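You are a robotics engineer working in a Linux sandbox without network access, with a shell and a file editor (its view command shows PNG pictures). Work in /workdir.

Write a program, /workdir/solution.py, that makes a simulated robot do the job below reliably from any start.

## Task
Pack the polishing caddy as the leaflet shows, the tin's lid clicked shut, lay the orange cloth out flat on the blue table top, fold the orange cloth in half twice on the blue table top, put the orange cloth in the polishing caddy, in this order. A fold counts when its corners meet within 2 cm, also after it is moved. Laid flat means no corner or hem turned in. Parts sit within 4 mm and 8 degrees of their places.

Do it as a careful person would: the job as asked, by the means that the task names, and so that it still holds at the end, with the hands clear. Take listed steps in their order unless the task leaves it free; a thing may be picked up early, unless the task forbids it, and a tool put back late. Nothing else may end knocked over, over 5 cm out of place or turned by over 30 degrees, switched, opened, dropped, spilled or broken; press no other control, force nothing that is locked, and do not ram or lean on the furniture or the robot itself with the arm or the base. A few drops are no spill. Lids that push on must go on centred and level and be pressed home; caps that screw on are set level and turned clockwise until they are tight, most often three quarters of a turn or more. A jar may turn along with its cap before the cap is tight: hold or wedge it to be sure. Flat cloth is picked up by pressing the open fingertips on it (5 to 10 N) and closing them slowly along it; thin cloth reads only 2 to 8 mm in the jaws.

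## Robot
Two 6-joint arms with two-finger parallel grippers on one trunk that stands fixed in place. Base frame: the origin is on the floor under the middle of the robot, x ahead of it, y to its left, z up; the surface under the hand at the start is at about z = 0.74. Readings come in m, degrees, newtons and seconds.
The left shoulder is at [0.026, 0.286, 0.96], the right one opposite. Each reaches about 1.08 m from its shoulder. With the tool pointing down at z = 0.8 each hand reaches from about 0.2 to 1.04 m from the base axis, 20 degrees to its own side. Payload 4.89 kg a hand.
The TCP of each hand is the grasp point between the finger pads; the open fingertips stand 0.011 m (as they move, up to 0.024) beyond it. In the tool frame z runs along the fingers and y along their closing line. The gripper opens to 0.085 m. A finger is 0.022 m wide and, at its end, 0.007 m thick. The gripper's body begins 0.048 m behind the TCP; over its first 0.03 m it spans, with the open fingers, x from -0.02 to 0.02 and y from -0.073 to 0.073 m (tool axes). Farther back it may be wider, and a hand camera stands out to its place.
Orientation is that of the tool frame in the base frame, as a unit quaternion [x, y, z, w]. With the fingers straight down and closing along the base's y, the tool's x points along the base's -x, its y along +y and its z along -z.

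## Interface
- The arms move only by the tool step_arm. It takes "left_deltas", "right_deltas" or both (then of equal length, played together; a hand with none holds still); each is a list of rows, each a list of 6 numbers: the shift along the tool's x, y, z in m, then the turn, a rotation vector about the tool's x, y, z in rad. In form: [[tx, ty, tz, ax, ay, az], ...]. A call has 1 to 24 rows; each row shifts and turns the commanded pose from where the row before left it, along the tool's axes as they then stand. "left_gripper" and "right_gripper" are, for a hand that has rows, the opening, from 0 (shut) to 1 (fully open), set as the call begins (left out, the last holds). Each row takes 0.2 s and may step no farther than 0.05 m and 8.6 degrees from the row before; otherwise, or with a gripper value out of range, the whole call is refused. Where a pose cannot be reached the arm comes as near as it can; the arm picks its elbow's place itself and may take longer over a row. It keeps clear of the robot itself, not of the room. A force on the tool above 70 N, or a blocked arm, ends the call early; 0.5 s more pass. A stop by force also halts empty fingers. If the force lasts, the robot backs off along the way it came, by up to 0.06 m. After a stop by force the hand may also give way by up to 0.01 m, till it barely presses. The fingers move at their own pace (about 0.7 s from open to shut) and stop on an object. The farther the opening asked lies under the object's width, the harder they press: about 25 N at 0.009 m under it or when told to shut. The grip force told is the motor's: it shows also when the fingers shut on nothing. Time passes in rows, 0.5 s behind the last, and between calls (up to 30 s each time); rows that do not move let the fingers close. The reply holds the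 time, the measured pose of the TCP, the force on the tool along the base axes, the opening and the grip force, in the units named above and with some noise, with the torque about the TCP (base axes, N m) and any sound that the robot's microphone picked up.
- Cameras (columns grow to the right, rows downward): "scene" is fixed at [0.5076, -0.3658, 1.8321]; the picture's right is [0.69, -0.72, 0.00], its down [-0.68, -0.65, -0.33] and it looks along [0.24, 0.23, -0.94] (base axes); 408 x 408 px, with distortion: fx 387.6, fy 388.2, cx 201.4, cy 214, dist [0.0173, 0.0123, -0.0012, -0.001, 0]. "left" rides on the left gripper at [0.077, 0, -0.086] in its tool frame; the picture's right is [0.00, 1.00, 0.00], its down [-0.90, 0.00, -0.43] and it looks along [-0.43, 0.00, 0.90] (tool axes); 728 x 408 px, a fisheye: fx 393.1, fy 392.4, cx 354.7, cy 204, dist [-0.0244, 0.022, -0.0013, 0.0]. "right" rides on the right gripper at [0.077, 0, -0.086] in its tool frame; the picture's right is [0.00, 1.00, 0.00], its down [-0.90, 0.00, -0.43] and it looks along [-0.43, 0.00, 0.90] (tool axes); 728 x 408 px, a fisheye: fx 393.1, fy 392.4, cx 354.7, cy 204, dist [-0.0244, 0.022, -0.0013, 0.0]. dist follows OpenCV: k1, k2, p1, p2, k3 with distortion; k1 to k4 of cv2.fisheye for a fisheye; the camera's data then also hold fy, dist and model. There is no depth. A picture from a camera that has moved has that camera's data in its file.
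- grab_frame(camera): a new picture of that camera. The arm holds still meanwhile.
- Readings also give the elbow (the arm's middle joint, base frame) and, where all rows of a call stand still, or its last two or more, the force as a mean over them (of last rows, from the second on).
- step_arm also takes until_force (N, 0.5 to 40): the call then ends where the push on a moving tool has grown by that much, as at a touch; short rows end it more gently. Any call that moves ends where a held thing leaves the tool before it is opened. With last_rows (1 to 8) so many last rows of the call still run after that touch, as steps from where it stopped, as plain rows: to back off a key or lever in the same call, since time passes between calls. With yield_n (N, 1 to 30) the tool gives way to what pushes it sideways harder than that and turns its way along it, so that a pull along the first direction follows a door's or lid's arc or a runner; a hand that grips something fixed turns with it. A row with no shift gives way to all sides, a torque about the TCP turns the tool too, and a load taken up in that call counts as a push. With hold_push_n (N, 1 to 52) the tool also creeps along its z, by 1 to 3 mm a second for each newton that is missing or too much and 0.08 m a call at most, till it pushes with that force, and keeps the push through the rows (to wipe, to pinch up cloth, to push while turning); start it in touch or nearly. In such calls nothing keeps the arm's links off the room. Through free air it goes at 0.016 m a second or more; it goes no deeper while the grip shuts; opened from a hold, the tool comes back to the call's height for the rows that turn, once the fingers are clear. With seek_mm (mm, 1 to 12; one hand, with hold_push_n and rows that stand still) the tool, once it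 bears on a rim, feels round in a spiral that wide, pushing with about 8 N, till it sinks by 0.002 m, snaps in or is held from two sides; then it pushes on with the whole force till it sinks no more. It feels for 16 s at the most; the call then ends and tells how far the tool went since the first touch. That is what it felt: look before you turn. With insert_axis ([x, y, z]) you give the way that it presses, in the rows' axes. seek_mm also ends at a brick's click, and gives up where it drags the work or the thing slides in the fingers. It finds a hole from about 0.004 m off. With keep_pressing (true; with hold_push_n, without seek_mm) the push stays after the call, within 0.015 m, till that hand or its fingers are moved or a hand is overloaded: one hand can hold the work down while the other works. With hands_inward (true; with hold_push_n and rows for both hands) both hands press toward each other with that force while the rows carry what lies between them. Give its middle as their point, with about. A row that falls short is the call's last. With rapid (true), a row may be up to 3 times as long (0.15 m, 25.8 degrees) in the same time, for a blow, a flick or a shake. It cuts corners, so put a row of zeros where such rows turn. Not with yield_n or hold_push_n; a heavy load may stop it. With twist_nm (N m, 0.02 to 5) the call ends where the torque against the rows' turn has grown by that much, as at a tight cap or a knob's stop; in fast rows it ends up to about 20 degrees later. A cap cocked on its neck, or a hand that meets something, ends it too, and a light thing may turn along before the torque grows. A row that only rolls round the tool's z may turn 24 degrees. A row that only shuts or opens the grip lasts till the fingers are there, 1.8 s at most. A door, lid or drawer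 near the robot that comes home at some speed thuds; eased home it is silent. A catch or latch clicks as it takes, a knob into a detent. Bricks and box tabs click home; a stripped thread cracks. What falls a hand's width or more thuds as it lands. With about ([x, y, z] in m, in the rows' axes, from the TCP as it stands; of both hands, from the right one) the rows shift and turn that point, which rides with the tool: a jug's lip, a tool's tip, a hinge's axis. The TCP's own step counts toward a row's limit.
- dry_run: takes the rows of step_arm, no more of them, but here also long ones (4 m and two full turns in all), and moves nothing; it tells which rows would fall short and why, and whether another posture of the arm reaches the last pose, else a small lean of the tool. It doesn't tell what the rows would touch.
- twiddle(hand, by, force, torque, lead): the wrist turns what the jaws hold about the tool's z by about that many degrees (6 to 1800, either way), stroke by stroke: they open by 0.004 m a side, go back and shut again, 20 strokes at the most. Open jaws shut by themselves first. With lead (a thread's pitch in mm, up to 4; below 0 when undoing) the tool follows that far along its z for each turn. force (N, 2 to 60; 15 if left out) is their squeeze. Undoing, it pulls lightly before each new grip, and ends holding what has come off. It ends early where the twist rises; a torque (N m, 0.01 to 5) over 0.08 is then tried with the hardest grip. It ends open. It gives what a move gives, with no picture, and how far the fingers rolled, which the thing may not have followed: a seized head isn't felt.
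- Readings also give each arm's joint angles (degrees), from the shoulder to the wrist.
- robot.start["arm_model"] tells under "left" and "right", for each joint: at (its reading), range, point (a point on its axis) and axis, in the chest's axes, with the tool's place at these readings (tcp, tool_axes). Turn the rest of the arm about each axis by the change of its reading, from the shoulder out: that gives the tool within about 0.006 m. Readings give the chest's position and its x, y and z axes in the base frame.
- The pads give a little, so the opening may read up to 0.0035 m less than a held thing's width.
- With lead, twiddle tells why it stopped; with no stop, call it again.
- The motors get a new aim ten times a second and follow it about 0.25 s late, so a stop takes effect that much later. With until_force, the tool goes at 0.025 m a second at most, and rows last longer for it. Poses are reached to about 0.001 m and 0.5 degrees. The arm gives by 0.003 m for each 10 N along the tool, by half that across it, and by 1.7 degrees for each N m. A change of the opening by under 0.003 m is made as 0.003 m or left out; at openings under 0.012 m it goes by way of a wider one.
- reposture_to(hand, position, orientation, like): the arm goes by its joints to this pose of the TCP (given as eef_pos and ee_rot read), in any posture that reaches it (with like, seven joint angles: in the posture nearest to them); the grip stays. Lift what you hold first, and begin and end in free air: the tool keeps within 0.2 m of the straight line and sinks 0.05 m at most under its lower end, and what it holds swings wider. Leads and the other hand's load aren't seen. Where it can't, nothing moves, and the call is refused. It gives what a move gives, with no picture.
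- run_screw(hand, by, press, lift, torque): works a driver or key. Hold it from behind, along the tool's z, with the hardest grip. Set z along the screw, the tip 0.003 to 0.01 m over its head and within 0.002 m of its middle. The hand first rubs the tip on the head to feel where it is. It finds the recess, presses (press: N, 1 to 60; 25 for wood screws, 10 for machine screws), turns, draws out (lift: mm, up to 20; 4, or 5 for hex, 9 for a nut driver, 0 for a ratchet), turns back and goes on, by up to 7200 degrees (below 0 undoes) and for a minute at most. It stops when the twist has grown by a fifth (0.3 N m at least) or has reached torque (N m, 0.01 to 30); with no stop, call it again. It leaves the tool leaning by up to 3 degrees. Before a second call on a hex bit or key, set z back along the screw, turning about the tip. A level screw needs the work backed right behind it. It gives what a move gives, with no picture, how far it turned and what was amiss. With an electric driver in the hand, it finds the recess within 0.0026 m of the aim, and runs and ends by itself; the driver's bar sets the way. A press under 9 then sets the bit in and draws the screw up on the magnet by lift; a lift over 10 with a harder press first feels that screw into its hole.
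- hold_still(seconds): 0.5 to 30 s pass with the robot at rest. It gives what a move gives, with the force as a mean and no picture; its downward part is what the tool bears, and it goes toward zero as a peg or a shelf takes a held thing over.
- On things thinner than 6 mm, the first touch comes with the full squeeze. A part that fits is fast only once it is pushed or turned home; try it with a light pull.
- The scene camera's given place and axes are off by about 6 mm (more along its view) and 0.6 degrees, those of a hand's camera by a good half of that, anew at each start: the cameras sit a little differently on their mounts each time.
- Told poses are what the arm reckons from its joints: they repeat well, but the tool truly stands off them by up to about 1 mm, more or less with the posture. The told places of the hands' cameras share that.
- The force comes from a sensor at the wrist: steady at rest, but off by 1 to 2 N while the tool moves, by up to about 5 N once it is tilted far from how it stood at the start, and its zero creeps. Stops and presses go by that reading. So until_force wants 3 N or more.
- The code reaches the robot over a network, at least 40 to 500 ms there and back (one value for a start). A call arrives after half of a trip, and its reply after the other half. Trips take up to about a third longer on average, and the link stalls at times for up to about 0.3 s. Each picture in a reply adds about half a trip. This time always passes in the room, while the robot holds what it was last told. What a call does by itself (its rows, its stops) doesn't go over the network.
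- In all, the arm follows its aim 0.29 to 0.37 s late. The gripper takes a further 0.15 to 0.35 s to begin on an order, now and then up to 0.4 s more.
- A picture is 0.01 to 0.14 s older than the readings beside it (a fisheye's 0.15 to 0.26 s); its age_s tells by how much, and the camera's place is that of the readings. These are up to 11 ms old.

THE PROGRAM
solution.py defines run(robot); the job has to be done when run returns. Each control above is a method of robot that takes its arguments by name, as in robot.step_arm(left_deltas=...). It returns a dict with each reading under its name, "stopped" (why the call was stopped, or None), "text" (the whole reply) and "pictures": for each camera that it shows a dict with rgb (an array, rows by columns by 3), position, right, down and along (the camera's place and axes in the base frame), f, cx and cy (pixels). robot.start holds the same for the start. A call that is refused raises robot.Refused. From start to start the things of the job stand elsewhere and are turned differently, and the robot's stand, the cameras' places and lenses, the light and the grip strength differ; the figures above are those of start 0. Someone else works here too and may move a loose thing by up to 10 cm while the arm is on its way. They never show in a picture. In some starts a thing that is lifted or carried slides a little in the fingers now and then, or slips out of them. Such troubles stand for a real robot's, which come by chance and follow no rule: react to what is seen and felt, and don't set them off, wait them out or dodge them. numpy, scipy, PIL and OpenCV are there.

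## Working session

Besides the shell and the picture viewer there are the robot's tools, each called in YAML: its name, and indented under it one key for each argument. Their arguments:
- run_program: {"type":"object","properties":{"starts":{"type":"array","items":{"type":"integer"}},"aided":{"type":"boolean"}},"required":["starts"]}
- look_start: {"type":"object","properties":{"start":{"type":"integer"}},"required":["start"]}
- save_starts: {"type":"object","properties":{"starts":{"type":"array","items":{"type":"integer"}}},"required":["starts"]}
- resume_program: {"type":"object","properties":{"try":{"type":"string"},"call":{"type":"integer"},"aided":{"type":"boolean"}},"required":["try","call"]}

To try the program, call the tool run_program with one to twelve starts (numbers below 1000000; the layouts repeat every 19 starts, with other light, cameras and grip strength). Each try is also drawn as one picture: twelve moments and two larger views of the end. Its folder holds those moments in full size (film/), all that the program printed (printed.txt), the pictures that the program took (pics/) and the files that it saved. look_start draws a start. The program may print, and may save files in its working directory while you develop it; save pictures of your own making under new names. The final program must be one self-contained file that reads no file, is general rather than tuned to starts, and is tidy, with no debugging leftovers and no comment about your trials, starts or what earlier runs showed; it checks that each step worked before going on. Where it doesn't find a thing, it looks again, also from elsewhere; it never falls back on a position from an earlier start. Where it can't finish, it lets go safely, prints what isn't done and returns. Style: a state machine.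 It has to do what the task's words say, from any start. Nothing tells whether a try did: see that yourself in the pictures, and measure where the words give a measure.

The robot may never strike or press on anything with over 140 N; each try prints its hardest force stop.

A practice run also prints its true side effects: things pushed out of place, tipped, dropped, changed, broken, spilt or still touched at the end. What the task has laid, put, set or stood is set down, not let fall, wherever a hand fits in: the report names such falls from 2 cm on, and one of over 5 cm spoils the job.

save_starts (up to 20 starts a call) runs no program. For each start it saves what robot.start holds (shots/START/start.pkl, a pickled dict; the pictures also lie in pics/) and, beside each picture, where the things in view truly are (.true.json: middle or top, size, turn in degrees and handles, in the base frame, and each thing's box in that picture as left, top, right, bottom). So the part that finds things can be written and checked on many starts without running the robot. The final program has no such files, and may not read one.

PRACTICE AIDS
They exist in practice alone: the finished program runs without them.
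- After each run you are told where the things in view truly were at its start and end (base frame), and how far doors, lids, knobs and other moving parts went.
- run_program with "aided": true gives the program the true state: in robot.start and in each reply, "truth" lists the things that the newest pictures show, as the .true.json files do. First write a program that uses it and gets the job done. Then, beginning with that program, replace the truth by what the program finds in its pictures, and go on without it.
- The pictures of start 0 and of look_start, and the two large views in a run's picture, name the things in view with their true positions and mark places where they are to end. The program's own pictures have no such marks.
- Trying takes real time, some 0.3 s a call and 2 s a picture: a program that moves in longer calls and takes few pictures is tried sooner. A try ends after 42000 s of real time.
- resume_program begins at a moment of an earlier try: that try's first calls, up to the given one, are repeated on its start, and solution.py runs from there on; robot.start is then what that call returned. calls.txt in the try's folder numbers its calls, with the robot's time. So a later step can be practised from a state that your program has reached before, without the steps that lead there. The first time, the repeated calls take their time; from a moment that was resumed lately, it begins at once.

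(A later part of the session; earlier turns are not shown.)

```bash
cd /workdir && cat src/folding.py
```

```text
# ---------------------------------------------------------------- the cloth's shapes and the hands' paths

SHEET, STRIP, PACKET = range(3)   # the cloth after no, one and two folds
SIZES = {SHEET: (CLOTH, CLOTH, 0.016), STRIP: (CLOTH, CLOTH / 2, 0.028), PACKET: (CLOTH / 2, CLOTH / 2, 0.036)}
BEARING, TILT = 84, 55            # how a hand comes along the table's edge to what hangs over it
OFF_EDGE, DIP = 0.0175, 0.031     # how far before that edge its fingertips are, and how far they first dip
Clamp = namedtuple("Clamp", "tip middle diagonal length roll")      # where and how the packet's open corner is held


def sides(corners):
    return np.roll(corners, -1, 0) - corners


def has_shape(cloth, shape):
    """Whether the outline is a rectangle of the size that the cloth has after that many folds."""
    length, width, slack = SIZES[shape]
    errors = np.r_[np.sort(norm(sides(cloth.corners))) - [width, width, length, length],
                   norm(cloth.corners[:2] - cloth.corners[2:]) - np.hypot(length, width)]
    return abs(errors).max() < slack and abs(cloth.area - length * width) < slack * (length + width)


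def hems(corners):
    """The sides of an outline that look most like a whole hem: as long as one, and square at both ends."""
    runs = sides(corners)
    ways = runs / norm(runs)[:, None]
    slant = abs((ways * np.roll(ways, 1, 0)).sum(1))
    cost = abs(norm(runs) - CLOTH) / 0.03 + 3 * (slant + np.roll(slant, -1)) + 2 * (corners + runs / 2)[:, 0]
    return [(corners[k], corners[k] + runs[k]) for k in np.argsort(cost) if cost[k] < cost.min() + 1]


def strip_ends(corners):
    """The near end and the far end of the strip, each from right to left."""
    return [end[np.argsort(end[:, 1])] for end in np.split(corners[np.argsort(corners[:, 0])], 2)]


def lay_curve(length, drag, rest, count):
    """How a hand lays down cloth that hangs this long: the share still to go, the distance from the end, the height."""
    return [(s, drag * s ** 3 + length * s ** 2, rest + (length + 0.004 - rest) * s) for s in np.linspace(1, 0, count)]


def slanted(tip, bearing, tilt, yaw):
    """The shut fingertips at tip, pointing along bearing and tilted that far from straight down."""
    return pose_at(tip, yaw, toward(bearing) * tilt, TIP)


def tip_of(pose):
    return placed(Z * TIP, pose)


def pointing(pose):
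    return unit(flat(axes(pose)[:, 2]))


def parted(pose, opening):
    """The pose at which the lower fingertip, at this opening, stands where it does in the shut pose."""
    _, line, along = axes(pose).T
    return shifted(pose, line * np.sign(line[2]) * opening / 2 + along * (TIP - tip_reach(opening)))


def dipped(poses, opening, back=0.0):
    """Open hands with the lower finger under the level of the table top, and this far back from the cloth."""
    return {h: shifted(parted(pose, opening), -Z * DIP - pointing(pose) * back) for h, pose in poses.items()}


def page_turn(edge, near, far, last_tilt):
    """Waypoints on which both hands carry the strip's overhanging end over to its far end."""
    along, waypoints = unit((far - near).sum(0)), [{} for _ in range(25)]
    across = np.cross(Z, along)
    for hand, side, corner, goal in zip(("right", "left"), (1, -1), near, far):
        start = np.array([edge - OFF_EDGE, corner[1] + side * 0.018, TABLE + 0.008])
        inset = start - corner + along * 0.009 + across * 0.003 * (side > 0)
        end = at(goal - along * (inset @ along) + across * (inset @ across), TABLE + 0.014)
        for waypoint, t in zip(waypoints, np.linspace(0, 1, len(waypoints))):
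            bearing = side * (BEARING + (180 - 2 * BEARING) * t)
            tip = start + (end - start) * (0.25 * (1 - np.cos(np.pi * t)) + 0.5 * t) + Z * 0.11 * abs(np.sin(np.pi * t)) ** 0.8
            waypoint[hand] = slanted(tip, bearing, TILT + (last_tilt - TILT) * t, bearing + 90 - side * 180 * t)
    return waypoints


def dangling(clamp, tip, angle, bend, tilt):
    """The waypoint of the hand that holds the packet's corner, turned by angle and bent down along the diagonal."""
    yaw = BEARING + clamp.roll
    frame = turn(angle) @ spin(np.cross(Z, clamp.diagonal) * bend) @ axes(slanted(tip, BEARING, tilt, yaw))
    return {"right": pose_of(tip, frame, yaw + angle, TIP)}


class Pinches:
    """Two pinches on the cloth that move as if they sat on one bar."""

    def __init__(self, poses):
        self.middle = at(np.mean([tip_of(pose) for pose in poses.values()], 0), TABLE + 0.002)
        self.places = {h: (flat(tip_of(pose) - self.middle), pose[3]) for h, pose in poses.items()}

    def at(self, middle, angle=0.0, lean=(0.0, 0.0), left_lean=None):
        leans = {"right": lean, "left": lean if left_lean is None else left_lean}
        return {h: pose_at(middle + turn(angle) @ place, yaw + angle, leans[h], TIP) for h, (place, yaw) in self.places.items()}


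# ---------------------------------------------------------------- folding

class Folding(Worker):
    """The steps that lay the cloth flat, fold it twice and put it in the tray."""

    def __init__(self, robot):
        super().__init__(robot)
        self.shape = None         # the shape that the cloth was last given
        self.open_corner = None   # where the packet's four free corners lie
        self.clamp = self.angle = None
        self.spreads = 0

    # -------- planning

    def roomiest(self, options, waypoints_of, opening, *but):
        """The first option whose waypoints have room to spare, or else the one with the most room."""
        best = (-np.inf, None)
        for option in options:
            room = self.margin(waypoints_of(option), opening, *but)
            if room > 0.012:
                return option
            best = max(best, (room, option), key=lambda pair: pair[0])
        if best[0] < -0.01:
            raise Trouble("there is no room to handle the cloth")
        return best[1]

    def leftmost(self, farthest):
        """The y up to which other things take up the table, as far out as this x."""
        posts = self.scene.posts("cloth")
        posts = posts[posts[:, 0] < farthest]
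        return np.max(posts[:, 1] + posts[:, 2], initial=-0.5)

    def lay_path(self, clamp, angle, first_tilt, last_tilt):
        """Waypoints that lay the hanging packet along a diagonal of the tray."""
        way = turn(angle) @ clamp.diagonal
        end = on_caddy(self.scene.caddy, [0, TRAY, TABLE]) + turn(angle) @ flat(clamp.tip - clamp.middle) + way * 0.006
        return [dangling(clamp, end + way * ahead + Z * height, angle, 15 * share, last_tilt + (first_tilt - last_tilt) * share)
                for share, ahead, height in lay_curve(clamp.length, 0.035, 0.022, 16)]

    def plan_lay(self, clamps):
        """Of the ways to hold the packet and the tray's four corners, the handiest."""
        def cost(option):
            clamp, angle, _, last_tilt = option
            return abs(angle + 45) + 5 * (40 - last_tilt) + 20 * (clamp.roll > 0)

        angles = wrap(self.scene.caddy[2] + np.arange(45, 360, 90) - heading(clamps[0].diagonal) + 70) - 70
        options = [(clamp, angle, *tilts) for clamp, angle, tilts in product(clamps, angles, ((55, 40), (40, 25), (40, 12)))]
        return self.roomiest(sorted(options, key=cost), lambda option: self.lay_path(*option)[::3], 0.022, "caddy")

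    # -------- handling

    def pinch(self, points, line, yaw, opening, force):
        """Presses both hands' open fingertips on the cloth, shuts them along the line and lifts a little."""
        arms, yaw = self.arms, yaw + wrap(heading(line) - 90 - yaw, 180)
        poses = {h: pose_at(at(point, TABLE + 0.005), yaw, back=tip_reach(opening)) for h, point in points.items()}
        self.hop({h: shifted(pose, Z * 0.02) for h, pose in poses.items()}, opening)
        zero = np.mean([arms.force(h)[2] for h in HANDS])
        arms.go(poses, step=0.01)
        arms.stay(HANDS, 4, hold_push_n=force + float(np.clip(zero, -2, 2)))
        arms.nudge(HANDS, Z * (TIP - tip_reach(opening)) / 2, grip=0)
        arms.stay(HANDS, 2)
        pinches = Pinches({h: np.r_[arms.measured(h)[:3], poses[h][3:]] for h in HANDS})
        arms.nudge(HANDS, Z * 0.03, step=0.015)
        arms.rest()
        self.check_hold(*HANDS)
        return pinches

    def check_hold(self, *hands):
        if min(self.arms.width(h) for h in hands) < 0.001:
            raise Trouble("the fingers did not get the cloth")

    def release(self, inward, away):
        """Opens the pinches toward the cloth, so that the outer fingers stay where they are, and backs away."""
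        arms = self.arms
        lines = {h: axes(arms.aim[h])[:, 1] * np.sign(axes(arms.aim[h])[:, 1] @ inward) for h in HANDS}
        arms.move(*[{h: shifted(arms.aim[h], lines[h] * 0.005 * k) for h in HANDS} for k in (1, 2, 3, 3, 3)], grip=0.03)
        arms.go(*[{h: shifted(arms.aim[h], Z * up - inward * out) for h in HANDS}
                  for out, up in ((away, 0.02), (away + 0.01, 0.08))], step=0.015)

    def slide(self, poses, opening, **options):
        """Presses the left fingertips lightly on the cloth at the first pose and takes it along through the others."""
        arms = self.arms
        self.hop({"left": shifted(poses[0], Z * 0.025)}, opening)
        arms.go({"left": shifted(poses[0], Z * 0.012)})
        arms.rest()
        push = float(max(1.0, 4 + arms.force("left")[2]))
        arms.move({"left": shifted(poses[0], -Z * 0.006)}, until_force=3, step=0.004)
        arms.stay(["left"], 2, hold_push_n=push)
        level = arms.aim["left"][2] - poses[0][2]
        arms.go(*[{"left": shifted(pose, Z * level)} for pose in poses[1:] + poses[-1:]], hold_push_n=push, **options)
        arms.nudge(["left"], Z * 0.06, step=0.02)

    def clamp_overhang(self, poses, opening):
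        """Slips the lower fingers under cloth that hangs over the table's edge, lifts it and shuts the upper ones on it."""
        arms = self.arms
        self.hop(dipped(poses, opening, 0.045), opening)
        arms.go(dipped(poses, opening), step=0.012)
        arms.go({h: parted(pose, opening) for h, pose in poses.items()}, step=0.008)
        for width in (0.042, 0.026, 0.013, 0.0):
            arms.go({h: parted(pose, max(width, 0.003)) for h, pose in poses.items()}, grip=width)
        arms.stay(poses, 2)
        self.check_hold(*poses)

    def unclamp(self, hands, opening):
        self.arms.move(*[{h: parted(self.arms.aim[h], opening) for h in hands}] * 2, grip=opening)

    # -------- states

    def inspect_cloth(self, middle=None, height=0.46, yaw=0):
        """Looks at the cloth and names the step that its shape and place call for."""
        scene = self.scene
        cloth = self.view_cloth(scene.cloth.corners.mean(0) if middle is None else middle, height, yaw)
        if scene.in_tray(cloth.corners.mean(0), 0.0):
            return "check_all"
        if has_shape(cloth, SHEET):
            self.shape = SHEET
            return "fold_once"
        if self.shape is None or not has_shape(cloth, self.shape):
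            return "spread"
        if self.shape == STRIP:
            near, far = strip_ends(cloth.corners)
            ready = abs(scene.edge - 0.02 - near[:, 0].mean()) < 0.011 and abs(heading((far - near).sum(0))) < 4
            return "fold_again" if ready else "pull_strip"
        self.open_corner = cloth.corners[np.argmin(norm(cloth.corners - self.open_corner))]
        askew = wrap(heading(self.open_corner - cloth.corners.mean(0)) + 150)
        return "take_packet" if abs(scene.edge - 0.03 - self.open_corner[0]) < 0.011 and abs(askew) < 22 else "swing_packet"

    def spread(self):
        """Takes both ends of a hem, lets the cloth hang from them and lays it out, far side first."""
        arms, scene, choices = self.arms, self.scene, hems(self.scene.cloth.corners)
        if self.spreads >= 5:
            return None
        hem, self.shape = choices[self.spreads % len(choices)], None
        self.spreads += 1
        inward = np.cross(Z, unit(hem[1] - hem[0]))
        right, left = sorted(hem, key=lambda corner: corner[1] + 0.2 * corner[0])
        along, length = unit(left - right), CLOTH - 0.036
        points = {"right": right + along * 0.015 + inward * 0.012, "left": left - along * 0.015 + inward * 0.012}
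        pinches, angle = self.pinch(points, inward, 0, 0.04, 6), wrap(90 - heading(along))
        x = max(scene.edge + 0.03, 0.45) + 0.032
        end = np.array([x, max(0.08, self.leftmost(x + 0.34) + 0.2), TABLE])
        up = at(np.minimum(pinches.middle + inward * 0.07, [0.66, 1, 1]), TABLE + 0.27)
        hang = end + (X + Z) * (length + 0.03)
        arms.go(*[pinches.at(up + (hang - up) * t, angle * (0.15 + 0.85 * t), X * 28 * t) for t in np.linspace(0, 1, 13)], step=0.03)
        self.check_hold(*HANDS)
        arms.go(*[pinches.at(end + X * ahead + Z * height, angle, X * 28)
                  for _, ahead, height in lay_curve(length, 0.03, 0.008, 18)], step=0.035)
        self.release(X, 0.03)
        return self.inspect_cloth(end + X * 0.13)

    def fold_once(self):
        """Lifts the cloth by its middle line, so that the halves hang together, and lays it down as a strip."""
        arms, scene, corners = self.arms, self.scene, self.scene.cloth.corners
        a, b, c, d = np.roll(corners, -np.argmin(corners @ (X + Y)), 0)
        along, length = unit(c + d - a - b), CLOTH / 2 - 0.025
        across = np.cross(along, Z)
        points = {"right": (a + b) / 2 + along * 0.015 - across * 0.004, "left": (c + d) / 2 - along * 0.015 - across * 0.006}
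        pinches, angle = self.pinch(points, across, 90, 0.05, 8), -heading(along)
        x = max(scene.edge + 0.03, 0.40) + 0.16
        end = np.array([x, max(0.04, self.leftmost(x + 0.2) + 0.13) - 0.042 + length, TABLE])
        arms.go(pinches.at(pinches.middle + Z * (length + 0.04)), step=0.025)
        arms.go(pinches.at(end - Y * (length + 0.06) + Z * (length + 0.035), angle, -Y * 16), step=0.025)
        arms.rest()
        self.check_hold(*HANDS)
        arms.go(*[pinches.at(end - Y * ahead + Z * height, angle, -Y * (33 - 17 * share), -Y * (55 - 39 * share))
                  for share, ahead, height in lay_curve(length, 0.04, 0.012, 14)], step=0.025)
        self.release(-Y, 0.01)
        self.shape = STRIP
        return self.inspect_cloth(end - Y * 0.06, 0.34, 90)

    def pull_strip(self):
        """Slides the strip till its near end hangs over the table's edge, where both hands have room."""
        edge, (near, far) = self.scene.edge, strip_ends(self.scene.cloth.corners)
        along = unit((far - near).sum(0))

        def turning(lane):
            return page_turn(edge, *strip_ends(rectangle(edge - 0.02, edge - 0.02 + CLOTH, lane, lane + CLOTH / 2, TABLE)), 50)[::2]

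        lane = self.roomiest(max(0.13, 0.56 - edge) + np.arange(0, 0.121, 0.02), turning, 0.018)
        goal = np.array([edge + 0.13, lane + CLOTH / 4, TABLE + 0.003])
        self.slide([pose_at(at(near.mean(0) + along * 0.15, goal[2]), heading(along), back=tip_reach(FULL)),
                    pose_at(goal, back=tip_reach(FULL))], FULL, step=0.012)
        return self.inspect_cloth(goal, 0.34, 90)

    def fold_again(self):
        """Clamps both plies of the overhanging end from either side and turns it over like a page."""
        arms, edge, (near, far) = self.arms, self.scene.edge, strip_ends(self.scene.cloth.corners)
        tilt = self.roomiest((50, 45, 40), lambda tilt: page_turn(edge, near, far, tilt)[::2], 0.018)
        first, *rest = page_turn(edge, near, far, tilt)
        self.clamp_overhang(first, 0.066)
        arms.go(*rest, angle=8.5)
        self.unclamp(HANDS, 0.018)
        arms.go({h: shifted(arms.aim[h], -pointing(arms.aim[h]) * 0.042) for h in HANDS}, step=0.012)
        arms.nudge(HANDS, Z * 0.09)
        self.shape, self.open_corner = PACKET, far[0]
        return self.inspect_cloth(far.mean(0) - X * CLOTH / 4, 0.34, 90)

    def swing_packet(self):
        """With one fingertip, turns the packet and brings its open corner over the table's edge."""
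        edge, corner = self.scene.edge, self.open_corner
        out = unit(corner - self.scene.cloth.corners.mean(0))
        angle, pivot = wrap(-150 - heading(out)), corner - out * 0.15
        finger = at(corner - out * max(0.052, 1.2 * (edge + 0.01 - corner[0])), TABLE + 0.005)
        turned = pivot + turn(angle) @ (corner - pivot)
        shift = X * (edge - 0.03 - turned[0]) + Y * max(0.0, max(0.15, 0.58 - edge) - turned[1])
        yaw = wrap(heading(out) + 90 + angle / 2, 180) - angle / 2
        self.slide([pose_at(pivot + turn(angle * t) @ (finger - pivot) + shift * t ** 3, yaw + angle * t, back=TIP)
                    for t in np.linspace(0, 1, 19)], 0.0, angle=8.5)
        self.open_corner = turned + shift
        return self.inspect_cloth(self.open_corner - toward(-150) * 0.11, 0.34, 0)

    def take_packet(self):
        """Clamps all four free corners at once and lifts the packet by them."""
        arms, corner = self.arms, self.open_corner
        diagonal = unit(self.scene.cloth.corners.mean(0) - corner)
        tip, middle = np.array([self.scene.edge - OFF_EDGE, corner[1] + 0.014, TABLE + 0.006]), corner + diagonal * 0.111
        length = (middle - tip) @ diagonal + 0.111
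        clamp = self.plan_lay([Clamp(tip, middle, diagonal, length, roll) for roll in (-90, 90)])[0]
        tilt = self.roomiest((55, 50, 45), lambda tilt: [dipped(dangling(clamp, tip, 0, 0, tilt), 0.068, 0.045)], 0.068)
        self.park("left")
        self.clamp_overhang(dangling(clamp, tip, 0, 0, tilt), 0.068)
        arms.go(*[dangling(clamp, tip + diagonal * length * 0.7 * t * t + Z * (length + 0.06) * t, 0, 15 * t, tilt + (TILT - tilt) * t)
                  for t in np.linspace(0, 1, 10)[1:]])
        self.check_hold("right")
        self.clamp, self.angle = clamp, 0.0
        return "carry_packet"

    def carry_packet(self):
        """Carries the packet over the tray; the other hand then looks whether the caddy is still there."""
        arms, scene, clamp = self.arms, self.scene, self.clamp
        plan = self.plan_lay([clamp])
        angle, tilt, z = plan[1] - self.angle, plan[2], TABLE + clamp.length + 0.13
        start, end = at(tip_of(arms.aim["right"]), z), at(tip_of(self.lay_path(*plan)[0]["right"]), z)
        middle = np.minimum((start + end) / 2, [0.68, 1, 2])
        arms.go(*[dangling(clamp, (1 - t) ** 2 * start + 2 * t * (1 - t) * middle + t * t * (end + unit(middle - end) * 0.03),
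                           self.angle + angle * t, 15, TILT + (tilt - TILT) * t - 25 * np.sin(np.pi * t) * (abs(angle) > 100))
                  for t in np.linspace(0, 1, 12)])
        self.angle, before = plan[1], scene.caddy
        for yaw in (-90, -60):
            self.hop({"left": overlook(before, 0.55, yaw, 35)})
            view = self.look("left")
            view.hide(placed(hand_points(0.0), arms.aim["right"]))
            view.hide_colour("cloth")
            if scene.update_caddy([view]):
                break
        self.park("left")
        return "lay_packet" if norm((scene.caddy - before) * [1, 1, 0.002]) < 0.012 else "carry_packet"

    def lay_packet(self):
        """Lays the packet in the tray, and draws the lower finger out along the diagonal."""
        arms, plan = self.arms, self.plan_lay([self.clamp])
        if abs(plan[1] - self.angle) > 20:
            return "carry_packet"
        first, *rest = self.lay_path(*plan)
        arms.go({"right": shifted(first["right"], Z * 0.035)})
        arms.rest()
        self.check_hold("right")
        arms.go(first, *rest, step=0.025)
        self.unclamp(["right"], 0.022)
        arms.nudge(["right"], Z * 0.012 - turn(plan[1]) @ self.clamp.diagonal * 0.028, step=0.008)
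        pose = arms.aim["right"]
        arms.go({"right": np.r_[pose[:3] + Z * 0.08, pose[3], pose[4:] * 0.6]}, step=0.02)
        return "check_all"
```

```bash
cd /workdir && cat src/job.py dev/hook.py build.sh an6.py tmp/sub.py; cat dev/off.py; cat mont.py; ls runs | tail -20
```

```text
# ---------------------------------------------------------------- the whole job

MOST_STEPS, MOST_TROUBLES = 90, 10


class Job(Packing, Folding):
    """The state machine: each state is a method that returns the name of the next one, or None at the end."""

    def __init__(self, robot):
        super().__init__(robot)
        self.troubles, self.stowed = 0, False

    def let_everything_go(self):
        """Lowers what the hands hold till it rests, opens them and takes them up."""
        arms = self.arms
        for hand in HANDS:
            if self.grip is not None and hand == self.plan.hand or 0.001 < arms.width(hand) < 0.012:
                arms.nudge([hand], Z * min(0.0, TABLE + 0.012 - tip_of(arms.aim[hand])[2]), until_force=4, step=0.02)
        self.grip = None
        for hand in HANDS:
            arms.stay([hand], grip=min(FULL, arms.width(hand) + 0.025))
        for hand in HANDS:
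            arms.move({hand: raised(arms.aim[hand], CRUISE)}, step=0.025)

    def recover(self):
        """Frees the hands after a step has failed, so that the work can go on from a new look at the table."""
        self.arms.rest()
        if self.grip is not None and not self.still_holding():
            self.scene.parts.pop(self.name)
            self.grip = None
        if self.grip is not None and self.troubles % 3:
            return "set_down"
        self.let_everything_go()
        return "survey"

    def check_all(self):
        """Looks into the caddy, from more sides if need be, to see that everything is in its place."""
        scene, views, seen = self.scene, [], {TIN}
        self.park("left")
        for yaw in (0, 70, -70):
            self.hop({"right": overlook(scene.caddy, 0.34, yaw)})
            views.append(self.look("right"))
            bare = copy(views[-1])
            bare.hide_colour("cloth")
            scene.update_caddy([bare])
            seen |= {name for name in PARTS if name not in seen and self.seated(views[-1], name)}
            cloth = find_cloth(views, scene.caddy)
            self.stowed = bool(cloth and has_shape(cloth, PACKET) and scene.in_tray(cloth.corners, 0.012))
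            if self.stowed and len(seen) == len(PARTS):
                break
        scene.packed = [name for name in scene.packed if name in seen]
        return None

    def undone(self):
        tasks = {f"the {name} is not in its place": name in self.scene.packed for name in PARTS}
        tasks.update({"the cloth is not laid flat": self.shape is not None, "the cloth is not folded twice": self.shape == PACKET,
                      "the cloth does not lie folded in the caddy": self.stowed})
        return [task for task, done in tasks.items() if not done]

    def run(self):
        state = "survey"
        for _ in range(MOST_STEPS):
            try:
                state = getattr(self, state)()
            except Exception as trouble:
                print(f"{state} failed: {trouble}")
                state, self.troubles = "recover", self.troubles + 1
            if state is None or self.troubles > MOST_TROUBLES:
                break
        try:
            if state is not None:
                self.let_everything_go()
            self.park(*HANDS)
        except (Trouble, self.robot.Refused) as trouble:
            print(f"The hands are not parked: {trouble}")
        print("Not done: " + "; ".join(self.undone()) + "." if self.undone() else "The job is done.")


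def run(robot):
    Job(robot).run()


import pickle, traceback, time, sys
_f=open('log.txt','w')
def _r(x):
    if isinstance(x,np.ndarray): return np.round(x,4).tolist()
    if isinstance(x,(float,np.floating)): return round(float(x),4)
    return x
def log(*a): print(*map(_r,a),file=_f,flush=True)
def mm(v): return np.round(np.asarray(v)*1000,1).tolist()
def things(r): return {x['name']+('_top' if 'top' in x else ''):x for x in (r.get('truth') or [])}
class Spy:
    def __init__(s,robot): s.r=robot; s.start=robot.start; s.Refused=robot.Refused; s.n=0; s.last=robot.start; s.T=things(robot.start); s.calls=0; s.job=None; s.state=''
    def who(s):
        f=sys._getframe(2)
        while f.f_code.co_name in('move','go','stay','nudge','rest','look','<lambda>','<listcomp>','<dictcomp>','note','step_arm','hold_still'): f=f.f_back
        return f.f_code.co_name
    def note(s,L,k,hs):
        s.last=L; s.calls+=1; s.T.update(things(L))
        notes=[l[:200] for l in L['text'].split('\n') if l and not l.startswith(('left_','right_','clock','chest','stops so','hardest')) and 'joints allow' not in l and 'mean' not in l]
        if hs or notes: log(f'#{s.calls} t{L["clock"]}',s.who(),hs and len(k[hs[0]+'_deltas']),{a:(round(float(v),2) if isinstance(v,float) else v) for a,v in k.items() if 'deltas' not in a and 'axis' not in a},*[f"{h[0]} {L[h+'_eef_pos']} F{L[h+'_ft_force']} w{L[h+'_width']}" for h in hs],*notes)
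        if hs and s.state in CLOTHY and 'orange cloth' in s.T: s.cloth('  c')
        return L
    def cloth(s,tag):
        c=s.T['orange cloth']; C=np.array(c['own_corners'])
        log(tag,'own',np.round(C*1000).astype(int).tolist(),'open',c['lies_open'],'top',c['top_z'],'gap',int(1000*max(norm(a-b) for a in C for b in C)))
    def step_arm(s,**k): return s.note(s.r.step_arm(**k),k,[h for h in HANDS if h+'_deltas' in k])
    def hold_still(s,**k): return s.note(s.r.hold_still(**k),k,[])
    def grab_frame(s,camera):
        r=s.r.grab_frame(camera=camera); s.calls+=1; s.T.update(things(r))
        d=dict(r['pictures'][camera]); d['truth']=things(r); d['all']=dict(s.T); d['reading']={k:v for k,v in s.last.items() if k not in('pictures','truth','text','arm_model')}
        if camera in s.job.mounts: d['mount']=s.job.mounts[camera]
        name=f'p{s.n:02d}_{s.state}_{camera[0]}'; cv2.imwrite(name+'.png',np.asarray(d.pop('rgb'))[...,::-1]); pickle.dump(d,open(name+'.pkl','wb')); s.n+=1
        log(f'#{s.calls} pic',name)
        return r
CLOTHY=('fold_again','swing_packet','take_packet','lay_packet')
def report(J,spy):
    S,T=J.scene,spy.T
    if S.caddy is not None and 'polishing caddy' in T:
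        K=T['polishing caddy']; log('   caddy',S.caddy,'err',mm(S.caddy[:2]-K['centre'][:2]),wrap(S.caddy[2]-K['yaw']))
        for n in PARTS:
            if n in S.parts and n in T and (n==J.name or spy.state in('survey','check_all')) and not(spy.state!='check_all' and spy.state.endswith(('cloth','spread','once','strip','again','packet'))):
                p=held_place(J.arms.measured(J.plan.hand),J.grip) if n==J.name and J.grip is not None else S.parts[n]
                log('   ',n,T[n]['centre'],'tilt',T[n].get('tilt'),'err',mm(p.origin+p.frame[:,2]*PARTS[n].height/2-T[n]['centre']),'off seat',mm(T[n]['centre']-seat(np.array([*K['centre'][:2],K['yaw']]),n)-Z*PARTS[n].height/2) if spy.state.startswith(('check','insert','press')) else '')
    if spy.state in('survey','fetch') and J.plan: log('   plan',*J.plan)
    if S.cloth and spy.state not in('fetch','set_down','insert','check_seat','press_lid'):
        log('   seen',np.round(S.cloth.corners[:,:2]*1000).astype(int).tolist(),'area',S.cloth.area,'edge',S.edge,'shape',J.shape)
        if 'orange cloth' in T:
            O=np.array(T['orange cloth']['corners'])[:,:2]; log('   err',[mm(c-O[np.argmin(norm(O-c))]) for c in S.cloth.corners[:,:2]]); spy.cloth('   CLOTH')
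def _wrap(name):
    f=getattr(Job,name)
    def g(J,*a,**k):
        spy=J.robot
        if a or k: return f(J,*a,**k)
        spy.job=J; spy.state=name; log('==',name,J.name if name in('set_down','insert','check_seat') else '','call',spy.calls); t=time.process_time()
        try: out=f(J)
        except Exception as e:
            log('!! TROUBLE',repr(e) if isinstance(e,Trouble) else traceback.format_exc()[-900:]); raise
        finally:
            try: report(J,spy)
            except Exception: log('report',traceback.format_exc()[-300:])
        log('   ->',out,'cpu',round(time.process_time()-t,1))
        return None if out in STOP_AT else out
    setattr(Job,name,g)
STOP_AT=()
for _n in 'survey fetch set_down insert check_seat press_lid inspect_cloth spread fold_once pull_strip fold_again swing_packet take_packet carry_packet lay_packet check_all recover'.split(): _wrap(_n)
def _logged(cls,name,fmt):
    f=getattr(cls,name)
    def g(*a,**k):
        out=f(*a,**k); log('   .',name,*fmt(a,out)); return out
    setattr(cls,name,g)
_logged(Job,'lower',lambda a,o:[mm(o)])
_logged(Job,'seen_grip',lambda a,o:[mm(o[:3]),o[3]])
_logged(Job,'seated',lambda a,o:[a[2],o])
_logged(Job,'margin',lambda a,o:[o])
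_logged(Job,'plan_lay',lambda a,o:[o[0].roll,*o[1:]])
_logged(Scene,'update_caddy',lambda a,o:[o,a[0].caddy])
def run(robot):
    Job(Spy(robot)).run()
#!/bin/sh
# build.sh [extra files]: concatenates the sources into solution.py
cd /workdir; cat src/motion.py src/pack.py src/vision.py src/finders.py src/scene.py src/packing.py src/folding.py src/job.py "$@" > solution.py
python3 -m py_compile solution.py && wc solution.py
import sys,re,ast,glob,numpy as np
run=sys.argv[1]; S=sys.argv[2:] or sorted((re.search(r'start(\d+)',f)[1] for f in glob.glob(f'runs/{run}_start*')),key=int)
for s in S:
    L=open(f'runs/{run}_start{s}/log.txt').read().split('\n'); st=None; out=[]; pics=0
    for l in L:
        if l.startswith('=='): st=l.split()[1]; pics=0
        if ' pic ' in l: pics+=1
        if l.startswith('   seen'): seen=np.array(ast.literal_eval(l[8:l.index(' area')])); edge=float(l.split('edge ')[1].split()[0])*1000
        if l.startswith('   err'): err=np.array(ast.literal_eval(l[7:]))
        if l.startswith('   CLOTH') and st not in('survey','recover'):
            C=np.array(ast.literal_eval(l[13:l.index(' open')])); gap=l.split()[-1]; f=lambda v:','.join('%d'%round(x) for x in v)
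            if st in('inspect_cloth','spread'): out.append(f'{st[:6]}/{pics} maxerr {abs(err).max():.0f}')
            if st=='fold_once': out.append(f'f1/{pics} B-A {f((C[1]-C[0])[:2])} C-D {f((C[2]-C[3])[:2])}')
            if st=='pull_strip':
                o=np.argsort(seen[:,0]); n=o[:2][np.argsort(seen[o[:2],1])]; fa=o[2:][np.argsort(seen[o[2:],1])]
                out.append(f'pull/{pics} errN {f(err[n[0]])} {f(err[n[1]])} errF {f(err[fa[0]])} {f(err[fa[1]])} over {edge-C[:2,0].mean():.0f}')
            if st in('fold_again','swing_packet','check_all'):
                k=np.argmin(np.linalg.norm(seen-C[3,:2],axis=1))
                out.append(f'{st[:6]}/{pics} [{gap}] '+' '.join(f((c-C[3])[:2]) for c in C[:3])+(f' seen-D {f(seen[k]-C[3,:2])}' if st=='swing_packet' else ''))
    if out: print(s,' | '.join(out))
def sub(f,a,b,n=1):
    f='/workdir/'+(f if '/' in f else f'src/{f}.py'); s=open(f).read(); assert s.count(a)>=1,(f,a); open(f,'w').write(s.replace(a,b) if n==0 else s.replace(a,b,n))
import sys,glob,pickle,time,os; sys.path[:0]=['/workdir','/workdir/dev']
from data import load
from mont import mont
for _f in('motion','pack','vision','finders'):
    if os.path.exists(f'/workdir/src/{_f}.py'): exec(compile(open(f'/workdir/src/{_f}.py').read(),f'/workdir/src/{_f}.py','exec'))
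np.set_printoptions(suppress=True,precision=2,linewidth=200)
def view(f,mount=np.zeros(6),hide=True):
    d=load(f); h={'l':'left','r':'right'}[f[-5]]; r=d['reading']
    v=View(d,d.get('mount',mount)); v.T=d['truth']; v.all=d['all']; v.name=f; v.pose=pose_of(r[h+'_eef_pos'],Rotation.from_quat(r[h+'_ee_rot']).as_matrix(),0); v.width=r[h+'_width']
    if hide: v.hide_fingers(v.pose,v.width)
    return v
S17=(0,1,2,3,4,5,7,10,11,12,14,17)
M=pickle.load(open('/workdir/tmp/mounts.pkl','rb')) if os.path.exists('/workdir/tmp/mounts.pkl') else {}
def views(run,s,pat,hide=True):
    return [view(f,M.get((s,f[-5]),np.zeros(6)),hide) for f in sorted(glob.glob(f'/workdir/runs/{run}_start{s}/{pat}.png')) if f[-5]!='s']
def img(v): return (v.rgb*255).astype(np.uint8).copy()
def draw(v,im,pieces,o,f,col=(255,0,255),k=1):
    for c,p,w in contours(v,pieces,o,f):
        for q in v.pixels(o+p@f.T): cv2.circle(im,tuple(np.round((q+.5)*k-.5).astype(int).tolist()),0 if k<3 else 1,col,-1)
def crop(v,pieces,o,f,k=4,half=55,centre=None):
    im=cv2.resize(img(v),None,fx=k,fy=k,interpolation=cv2.INTER_CUBIC); draw(v,im,pieces,o,f,(0,255,0),k)
    c=(v.pixels(o+f@np.vstack([p.points for p in pieces]).mean(0))*k).astype(int)+half*k; im=np.pad(im,((half*k,)*2,(half*k,)*2,(0,0)))
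    return im[c[1]-half*k:c[1]+half*k,c[0]-half*k:c[0]+half*k]
import sys,numpy as np,cv2
from PIL import Image
def mont(files,out,cols=2,scale=1.0,gamma=1.0):
    ims=[]
    for f in files:
        im=np.array(Image.open(f).convert('RGB')) if isinstance(f,str) else f
        im=(255*(im/255.)**gamma).astype(np.uint8)
        if scale!=1: im=cv2.resize(im,None,fx=scale,fy=scale,interpolation=cv2.INTER_CUBIC if scale>1 else cv2.INTER_AREA)
        if isinstance(f,str): cv2.putText(im,f.split('/')[-1][:-4],(4,14),0,0.5,(255,0,255),1)
        ims.append(im)
    H=max(i.shape[0] for i in ims);W=max(i.shape[1] for i in ims)
    ims=[np.pad(i,((0,H-i.shape[0]),(0,W-i.shape[1]),(0,0))) for i in ims]
    while len(ims)%cols: ims.append(np.zeros_like(ims[0]))
    Image.fromarray(np.vstack([np.hstack(ims[i:i+cols]) for i in range(0,len(ims),cols)])).save(out)
if __name__=='__main__':
    mont(sys.argv[4:],'tmp/m.png',int(sys.argv[1]),float(sys.argv[2]),float(sys.argv[3]))
021_start17
021_start2
021_start3
021_start4
021_start5
021_start7
021_start8
021_start9
022_start19
022_start20
022_start21
022_start22
022_start23
022_start24
022_start25
022_start26
022_start27
022_start28
022_start29
022_start30
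```

```bash
cd /workdir && grep -v '^#' runs/022_start23/log.txt | cut -c1-230 | head -120
```

```text
== survey  call 0
   . update_caddy True [0.6299, -0.2822, 141.7611]
   caddy [0.6299, -0.2822, 141.7611] err [-0.1, 1.8] -0.2389
    wax tin [0.527, 0.324, 0.757] tilt 0 err [-0.6, 0.6, 0.0] off seat 
    wax tin lid [0.741, 0.357, 0.746] tilt 0 err [0.4, 0.6, 0.5] off seat 
    polish bottle [0.567, 0.542, 0.788] tilt 0 err [-0.4, 1.9, 0.0] off seat 
    tire shine bottle [0.745, 0.13, 0.783] tilt 0 err [-0.7, 0.9, 0.0] off seat 
    glass cleaner bottle [0.505, 0.425, 0.778] tilt 0 err [-0.3, 0.9, 0.0] off seat 
   seen [[394, -52], [654, 194], [645, 297], [345, 252]] area 0.0591 edge 0.3101 shape None
   err [[2.1, -1.5], [2.6, 1.5], [-2.4, 0.0], [2.6, 0.0]]
   CLOTH own [[342, 252, 741], [392, -51, 747], [462, 242, 742], [647, 297, 741]] open 0.64 top 0.762 gap 431
   -> fetch cpu 8.4
== fetch  call 25
   . seen_grip [-1.0, 1.4, 39.6] -0.3084
   caddy [0.6299, -0.2822, 141.7611] err [-0.1, 1.8] -0.2389
    wax tin [0.527, 0.324, 0.757] tilt 0 err [-2.1, 1.4, -0.0] off seat 
   plan 3.5178 right [0.5264, 0.3246, 0.7805, 15.0, 0.0, 0.0] [0.6196, -0.4084, 0.7845, 30.0, -0.0, -0.0] insert
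   -> insert cpu 0.4
== insert wax tin call 35
   . seen_grip [-0.7, 1.4, 39.0] -0.1635
   . update_caddy True [0.63, -0.282, 141.6844]
   . lower 0.6
   caddy [0.63, -0.282, 141.6844] err [-0.0, 2.0] -0.3156
    wax tin [0.621, -0.41, 0.761] tilt 0 err [-2.0, 0.4, 0.6] off seat [0.8, 0.2, 0.0]
   -> check_seat cpu 0.5
== check_seat wax tin call 42
   . update_caddy True [0.6301, -0.2827, 141.5029]
   . seated wax tin True
   caddy [0.6301, -0.2827, 141.5029] err [0.1, 1.3] -0.4971
    wax tin [0.621, -0.41, 0.761] tilt 0 err [-2.0, 0.4, 0.6] off seat [0.8, 0.2, 0.0]
   -> fetch cpu 0.1
== fetch  call 44
   . seen_grip [-2.0, 1.0, 20.1] 0.2814
   caddy [0.6301, -0.2827, 141.5029] err [0.1, 1.3] -0.4971
    wax tin lid [0.741, 0.357, 0.747] tilt 0 err [-0.0, 0.8, -0.5] off seat 
   plan 1.4722 left [0.7414, 0.3576, 0.7621, 15.0, 0.0, 0.0] [0.6701, -0.0, 0.7621, 0.0, -0.0, -0.0] set_down
   -> set_down cpu 0.2
== set_down wax tin lid call 55
!! TROUBLE Trouble('stopped in row 9 (left hand): the held thing left the tool; the commanded pose is now the measured one')
   caddy [0.6301, -0.2827, 141.5029] err [0.1, 1.3] -0.4971
    wax tin lid [0.728, 0.148, 0.768] tilt 90 err [-28.2, 2.8, 95.9] off seat 
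== recover  call 56
   caddy [0.6301, -0.2827, 141.5029] err [0.1, 1.3] -0.4971
   seen [[394, -52], [654, 194], [645, 297], [345, 252]] area 0.0591 edge 0.3101 shape None
   err [[2.1, -1.5], [2.6, 1.5], [-2.4, 0.0], [2.6, 0.0]]
   CLOTH own [[342, 252, 741], [392, -51, 747], [462, 242, 742], [647, 297, 741]] open 0.64 top 0.762 gap 431
   -> survey cpu 0.0
== survey  call 61
   . update_caddy True [0.6298, -0.2824, 141.6861]
   caddy [0.6298, -0.2824, 141.6861] err [-0.2, 1.6] -0.3139
    wax tin [0.621, -0.41, 0.761] tilt 0 err [-1.7, 1.4, 0.0] off seat 
    wax tin lid [0.728, 0.148, 0.768] tilt 90 err [0.8, 0.5, -0.4] off seat 
    polish bottle [0.567, 0.542, 0.788] tilt 0 err [-0.4, 1.9, 0.0] off seat 
    tire shine bottle [0.745, 0.13, 0.783] tilt 0 err [-0.5, 0.8, 0.0] off seat 
    glass cleaner bottle [0.505, 0.425, 0.778] tilt 0 err [-0.3, 1.1, 0.0] off seat 
   plan 1.4722 left [0.7414, 0.3576, 0.7621, 15.0, 0.0, 0.0] [0.6701, -0.0, 0.7621, 0.0, -0.0, -0.0] set_down
   seen [[645, 297], [343, 251], [396, -52], [654, 194]] area 0.0596 edge 0.3101 shape None
   err [[-2.4, 0.0], [1.1, -1.5], [3.6, -1.5], [2.6, 1.5]]
   CLOTH own [[342, 252, 741], [392, -51, 747], [462, 242, 742], [647, 297, 741]] open 0.64 top 0.762 gap 431
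   -> fetch cpu 2.0
== fetch  call 86
!! TROUBLE Trouble('no way to take the wax tin lid')
   caddy [0.6298, -0.2824, 141.6861] err [-0.2, 1.6] -0.3139
    wax tin lid [0.728, 0.148, 0.768] tilt 90 err [0.8, 0.5, -0.4] off seat 
   plan 1.4722 left [0.7414, 0.3576, 0.7621, 15.0, 0.0, 0.0] [0.6701, -0.0, 0.7621, 0.0, -0.0, -0.0] set_down
== recover  call 86
   caddy [0.6298, -0.2824, 141.6861] err [-0.2, 1.6] -0.3139
    wax tin lid [0.728, 0.148, 0.768] tilt 90 err [0.8, 0.5, -0.4] off seat 
   seen [[645, 297], [343, 251], [396, -52], [654, 194]] area 0.0596 edge 0.3101 shape None
   err [[-2.4, 0.0], [1.1, -1.5], [3.6, -1.5], [2.6, 1.5]]
   CLOTH own [[342, 252, 741], [392, -51, 747], [462, 242, 742], [647, 297, 741]] open 0.64 top 0.762 gap 431
   -> survey cpu 0.0
== survey  call 91
   . update_caddy True [0.6301, -0.2826, 141.6614]
   caddy [0.6301, -0.2826, 141.6614] err [0.1, 1.4] -0.3386
    wax tin [0.621, -0.41, 0.761] tilt 0 err [-1.4, 1.2, 0.0] off seat 
    wax tin lid [0.728, 0.148, 0.768] tilt 90 err [3.2, 0.8, -5.4] off seat 
    polish bottle [0.567, 0.542, 0.788] tilt 0 err [-0.5, 2.0, 0.0] off seat 
    tire shine bottle [0.745, 0.13, 0.783] tilt 0 err [-0.9, 0.6, 0.0] off seat 
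    glass cleaner bottle [0.505, 0.425, 0.778] tilt 0 err [-0.2, 1.5, 0.0] off seat 
   plan 1.4722 left [0.7414, 0.3576, 0.7621, 15.0, 0.0, 0.0] [0.6701, -0.0, 0.7621, 0.0, -0.0, -0.0] set_down
   seen [[394, -51], [655, 192], [645, 297], [343, 251]] area 0.0611 edge 0.3101 shape None
   err [[2.1, 0.0], [4.1, 0.0], [-2.4, 0.0], [1.1, -1.5]]
   CLOTH own [[342, 252, 741], [392, -51, 747], [462, 242, 742], [647, 297, 741]] open 0.64 top 0.762 gap 431
   -> fetch cpu 2.5
== fetch  call 116
!! TROUBLE Trouble('no way to take the wax tin lid')
   caddy [0.6301, -0.2826, 141.6614] err [0.1, 1.4] -0.3386
    wax tin lid [0.728, 0.148, 0.768] tilt 90 err [3.2, 0.8, -5.4] off seat 
   plan 1.4722 left [0.7414, 0.3576, 0.7621, 15.0, 0.0, 0.0] [0.6701, -0.0, 0.7621, 0.0, -0.0, -0.0] set_down
== recover  call 116
   caddy [0.6301, -0.2826, 141.6614] err [0.1, 1.4] -0.3386
    wax tin lid [0.728, 0.148, 0.768] tilt 90 err [3.2, 0.8, -5.4] off seat 
   seen [[394, -51], [655, 192], [645, 297], [343, 251]] area 0.0611 edge 0.3101 shape None
   err [[2.1, 0.0], [4.1, 0.0], [-2.4, 0.0], [1.1, -1.5]]
   CLOTH own [[342, 252, 741], [392, -51, 747], [462, 242, 742], [647, 297, 741]] open 0.64 top 0.762 gap 431
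   -> survey cpu 0.0
== survey  call 121
   . update_caddy True [0.6296, -0.2824, 141.7246]
   caddy [0.6296, -0.2824, 141.7246] err [-0.4, 1.6] -0.2754
    wax tin [0.621, -0.41, 0.761] tilt 0 err [-1.8, 1.4, 0.0] off seat 
    wax tin lid [0.728, 0.148, 0.768] tilt 90 err [-1.1, 2.0, 0.5] off seat 
    polish bottle [0.567, 0.542, 0.788] tilt 0 err [-0.7, 1.3, 0.0] off seat 
    tire shine bottle [0.745, 0.13, 0.783] tilt 0 err [-1.0, 1.4, 0.0] off seat 
    glass cleaner bottle [0.505, 0.425, 0.778] tilt 0 err [-0.5, 0.9, 0.0] off seat 
   plan 1.4722 left [0.7414, 0.3576, 0.7621, 15.0, 0.0, 0.0] [0.6701, -0.0, 0.7621, 0.0, -0.0, -0.0] set_down
   seen [[393, -46], [654, 200], [643, 297], [343, 251]] area 0.0602 edge 0.3101 shape None
   err [[0.6, 4.5], [2.6, 7.5], [-3.9, 0.0], [1.1, -1.5]]
   CLOTH own [[342, 252, 741], [392, -51, 747], [462, 242, 742], [647, 297, 741]] open 0.64 top 0.762 gap 431
   -> fetch cpu 1.8
== fetch  call 146
   . seen_grip [5.4, 0.8, 0.3] 109.1453
   caddy [0.6296, -0.2824, 141.7246] err [-0.4, 1.6] -0.2754
    wax tin lid [0.729, 0.149, 0.768] tilt 90 err [-0.7, 1.6, 0.0] off seat 
   plan 11.6785 left [0.7257, 0.1505, 0.7704, -22.9803, 18.4128, -7.8083] [0.6652, -0.0013, 0.7699, -165.0, -19.3185, -5.1764] set_down
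   -> set_down cpu 0.3
== set_down wax tin lid call 156
   . seen_grip [4.8, -0.1, 0.3] 109.7402
   . lower -0.4
   caddy [0.6296, -0.2824, 141.7246] err [-0.4, 1.6] -0.2754
```

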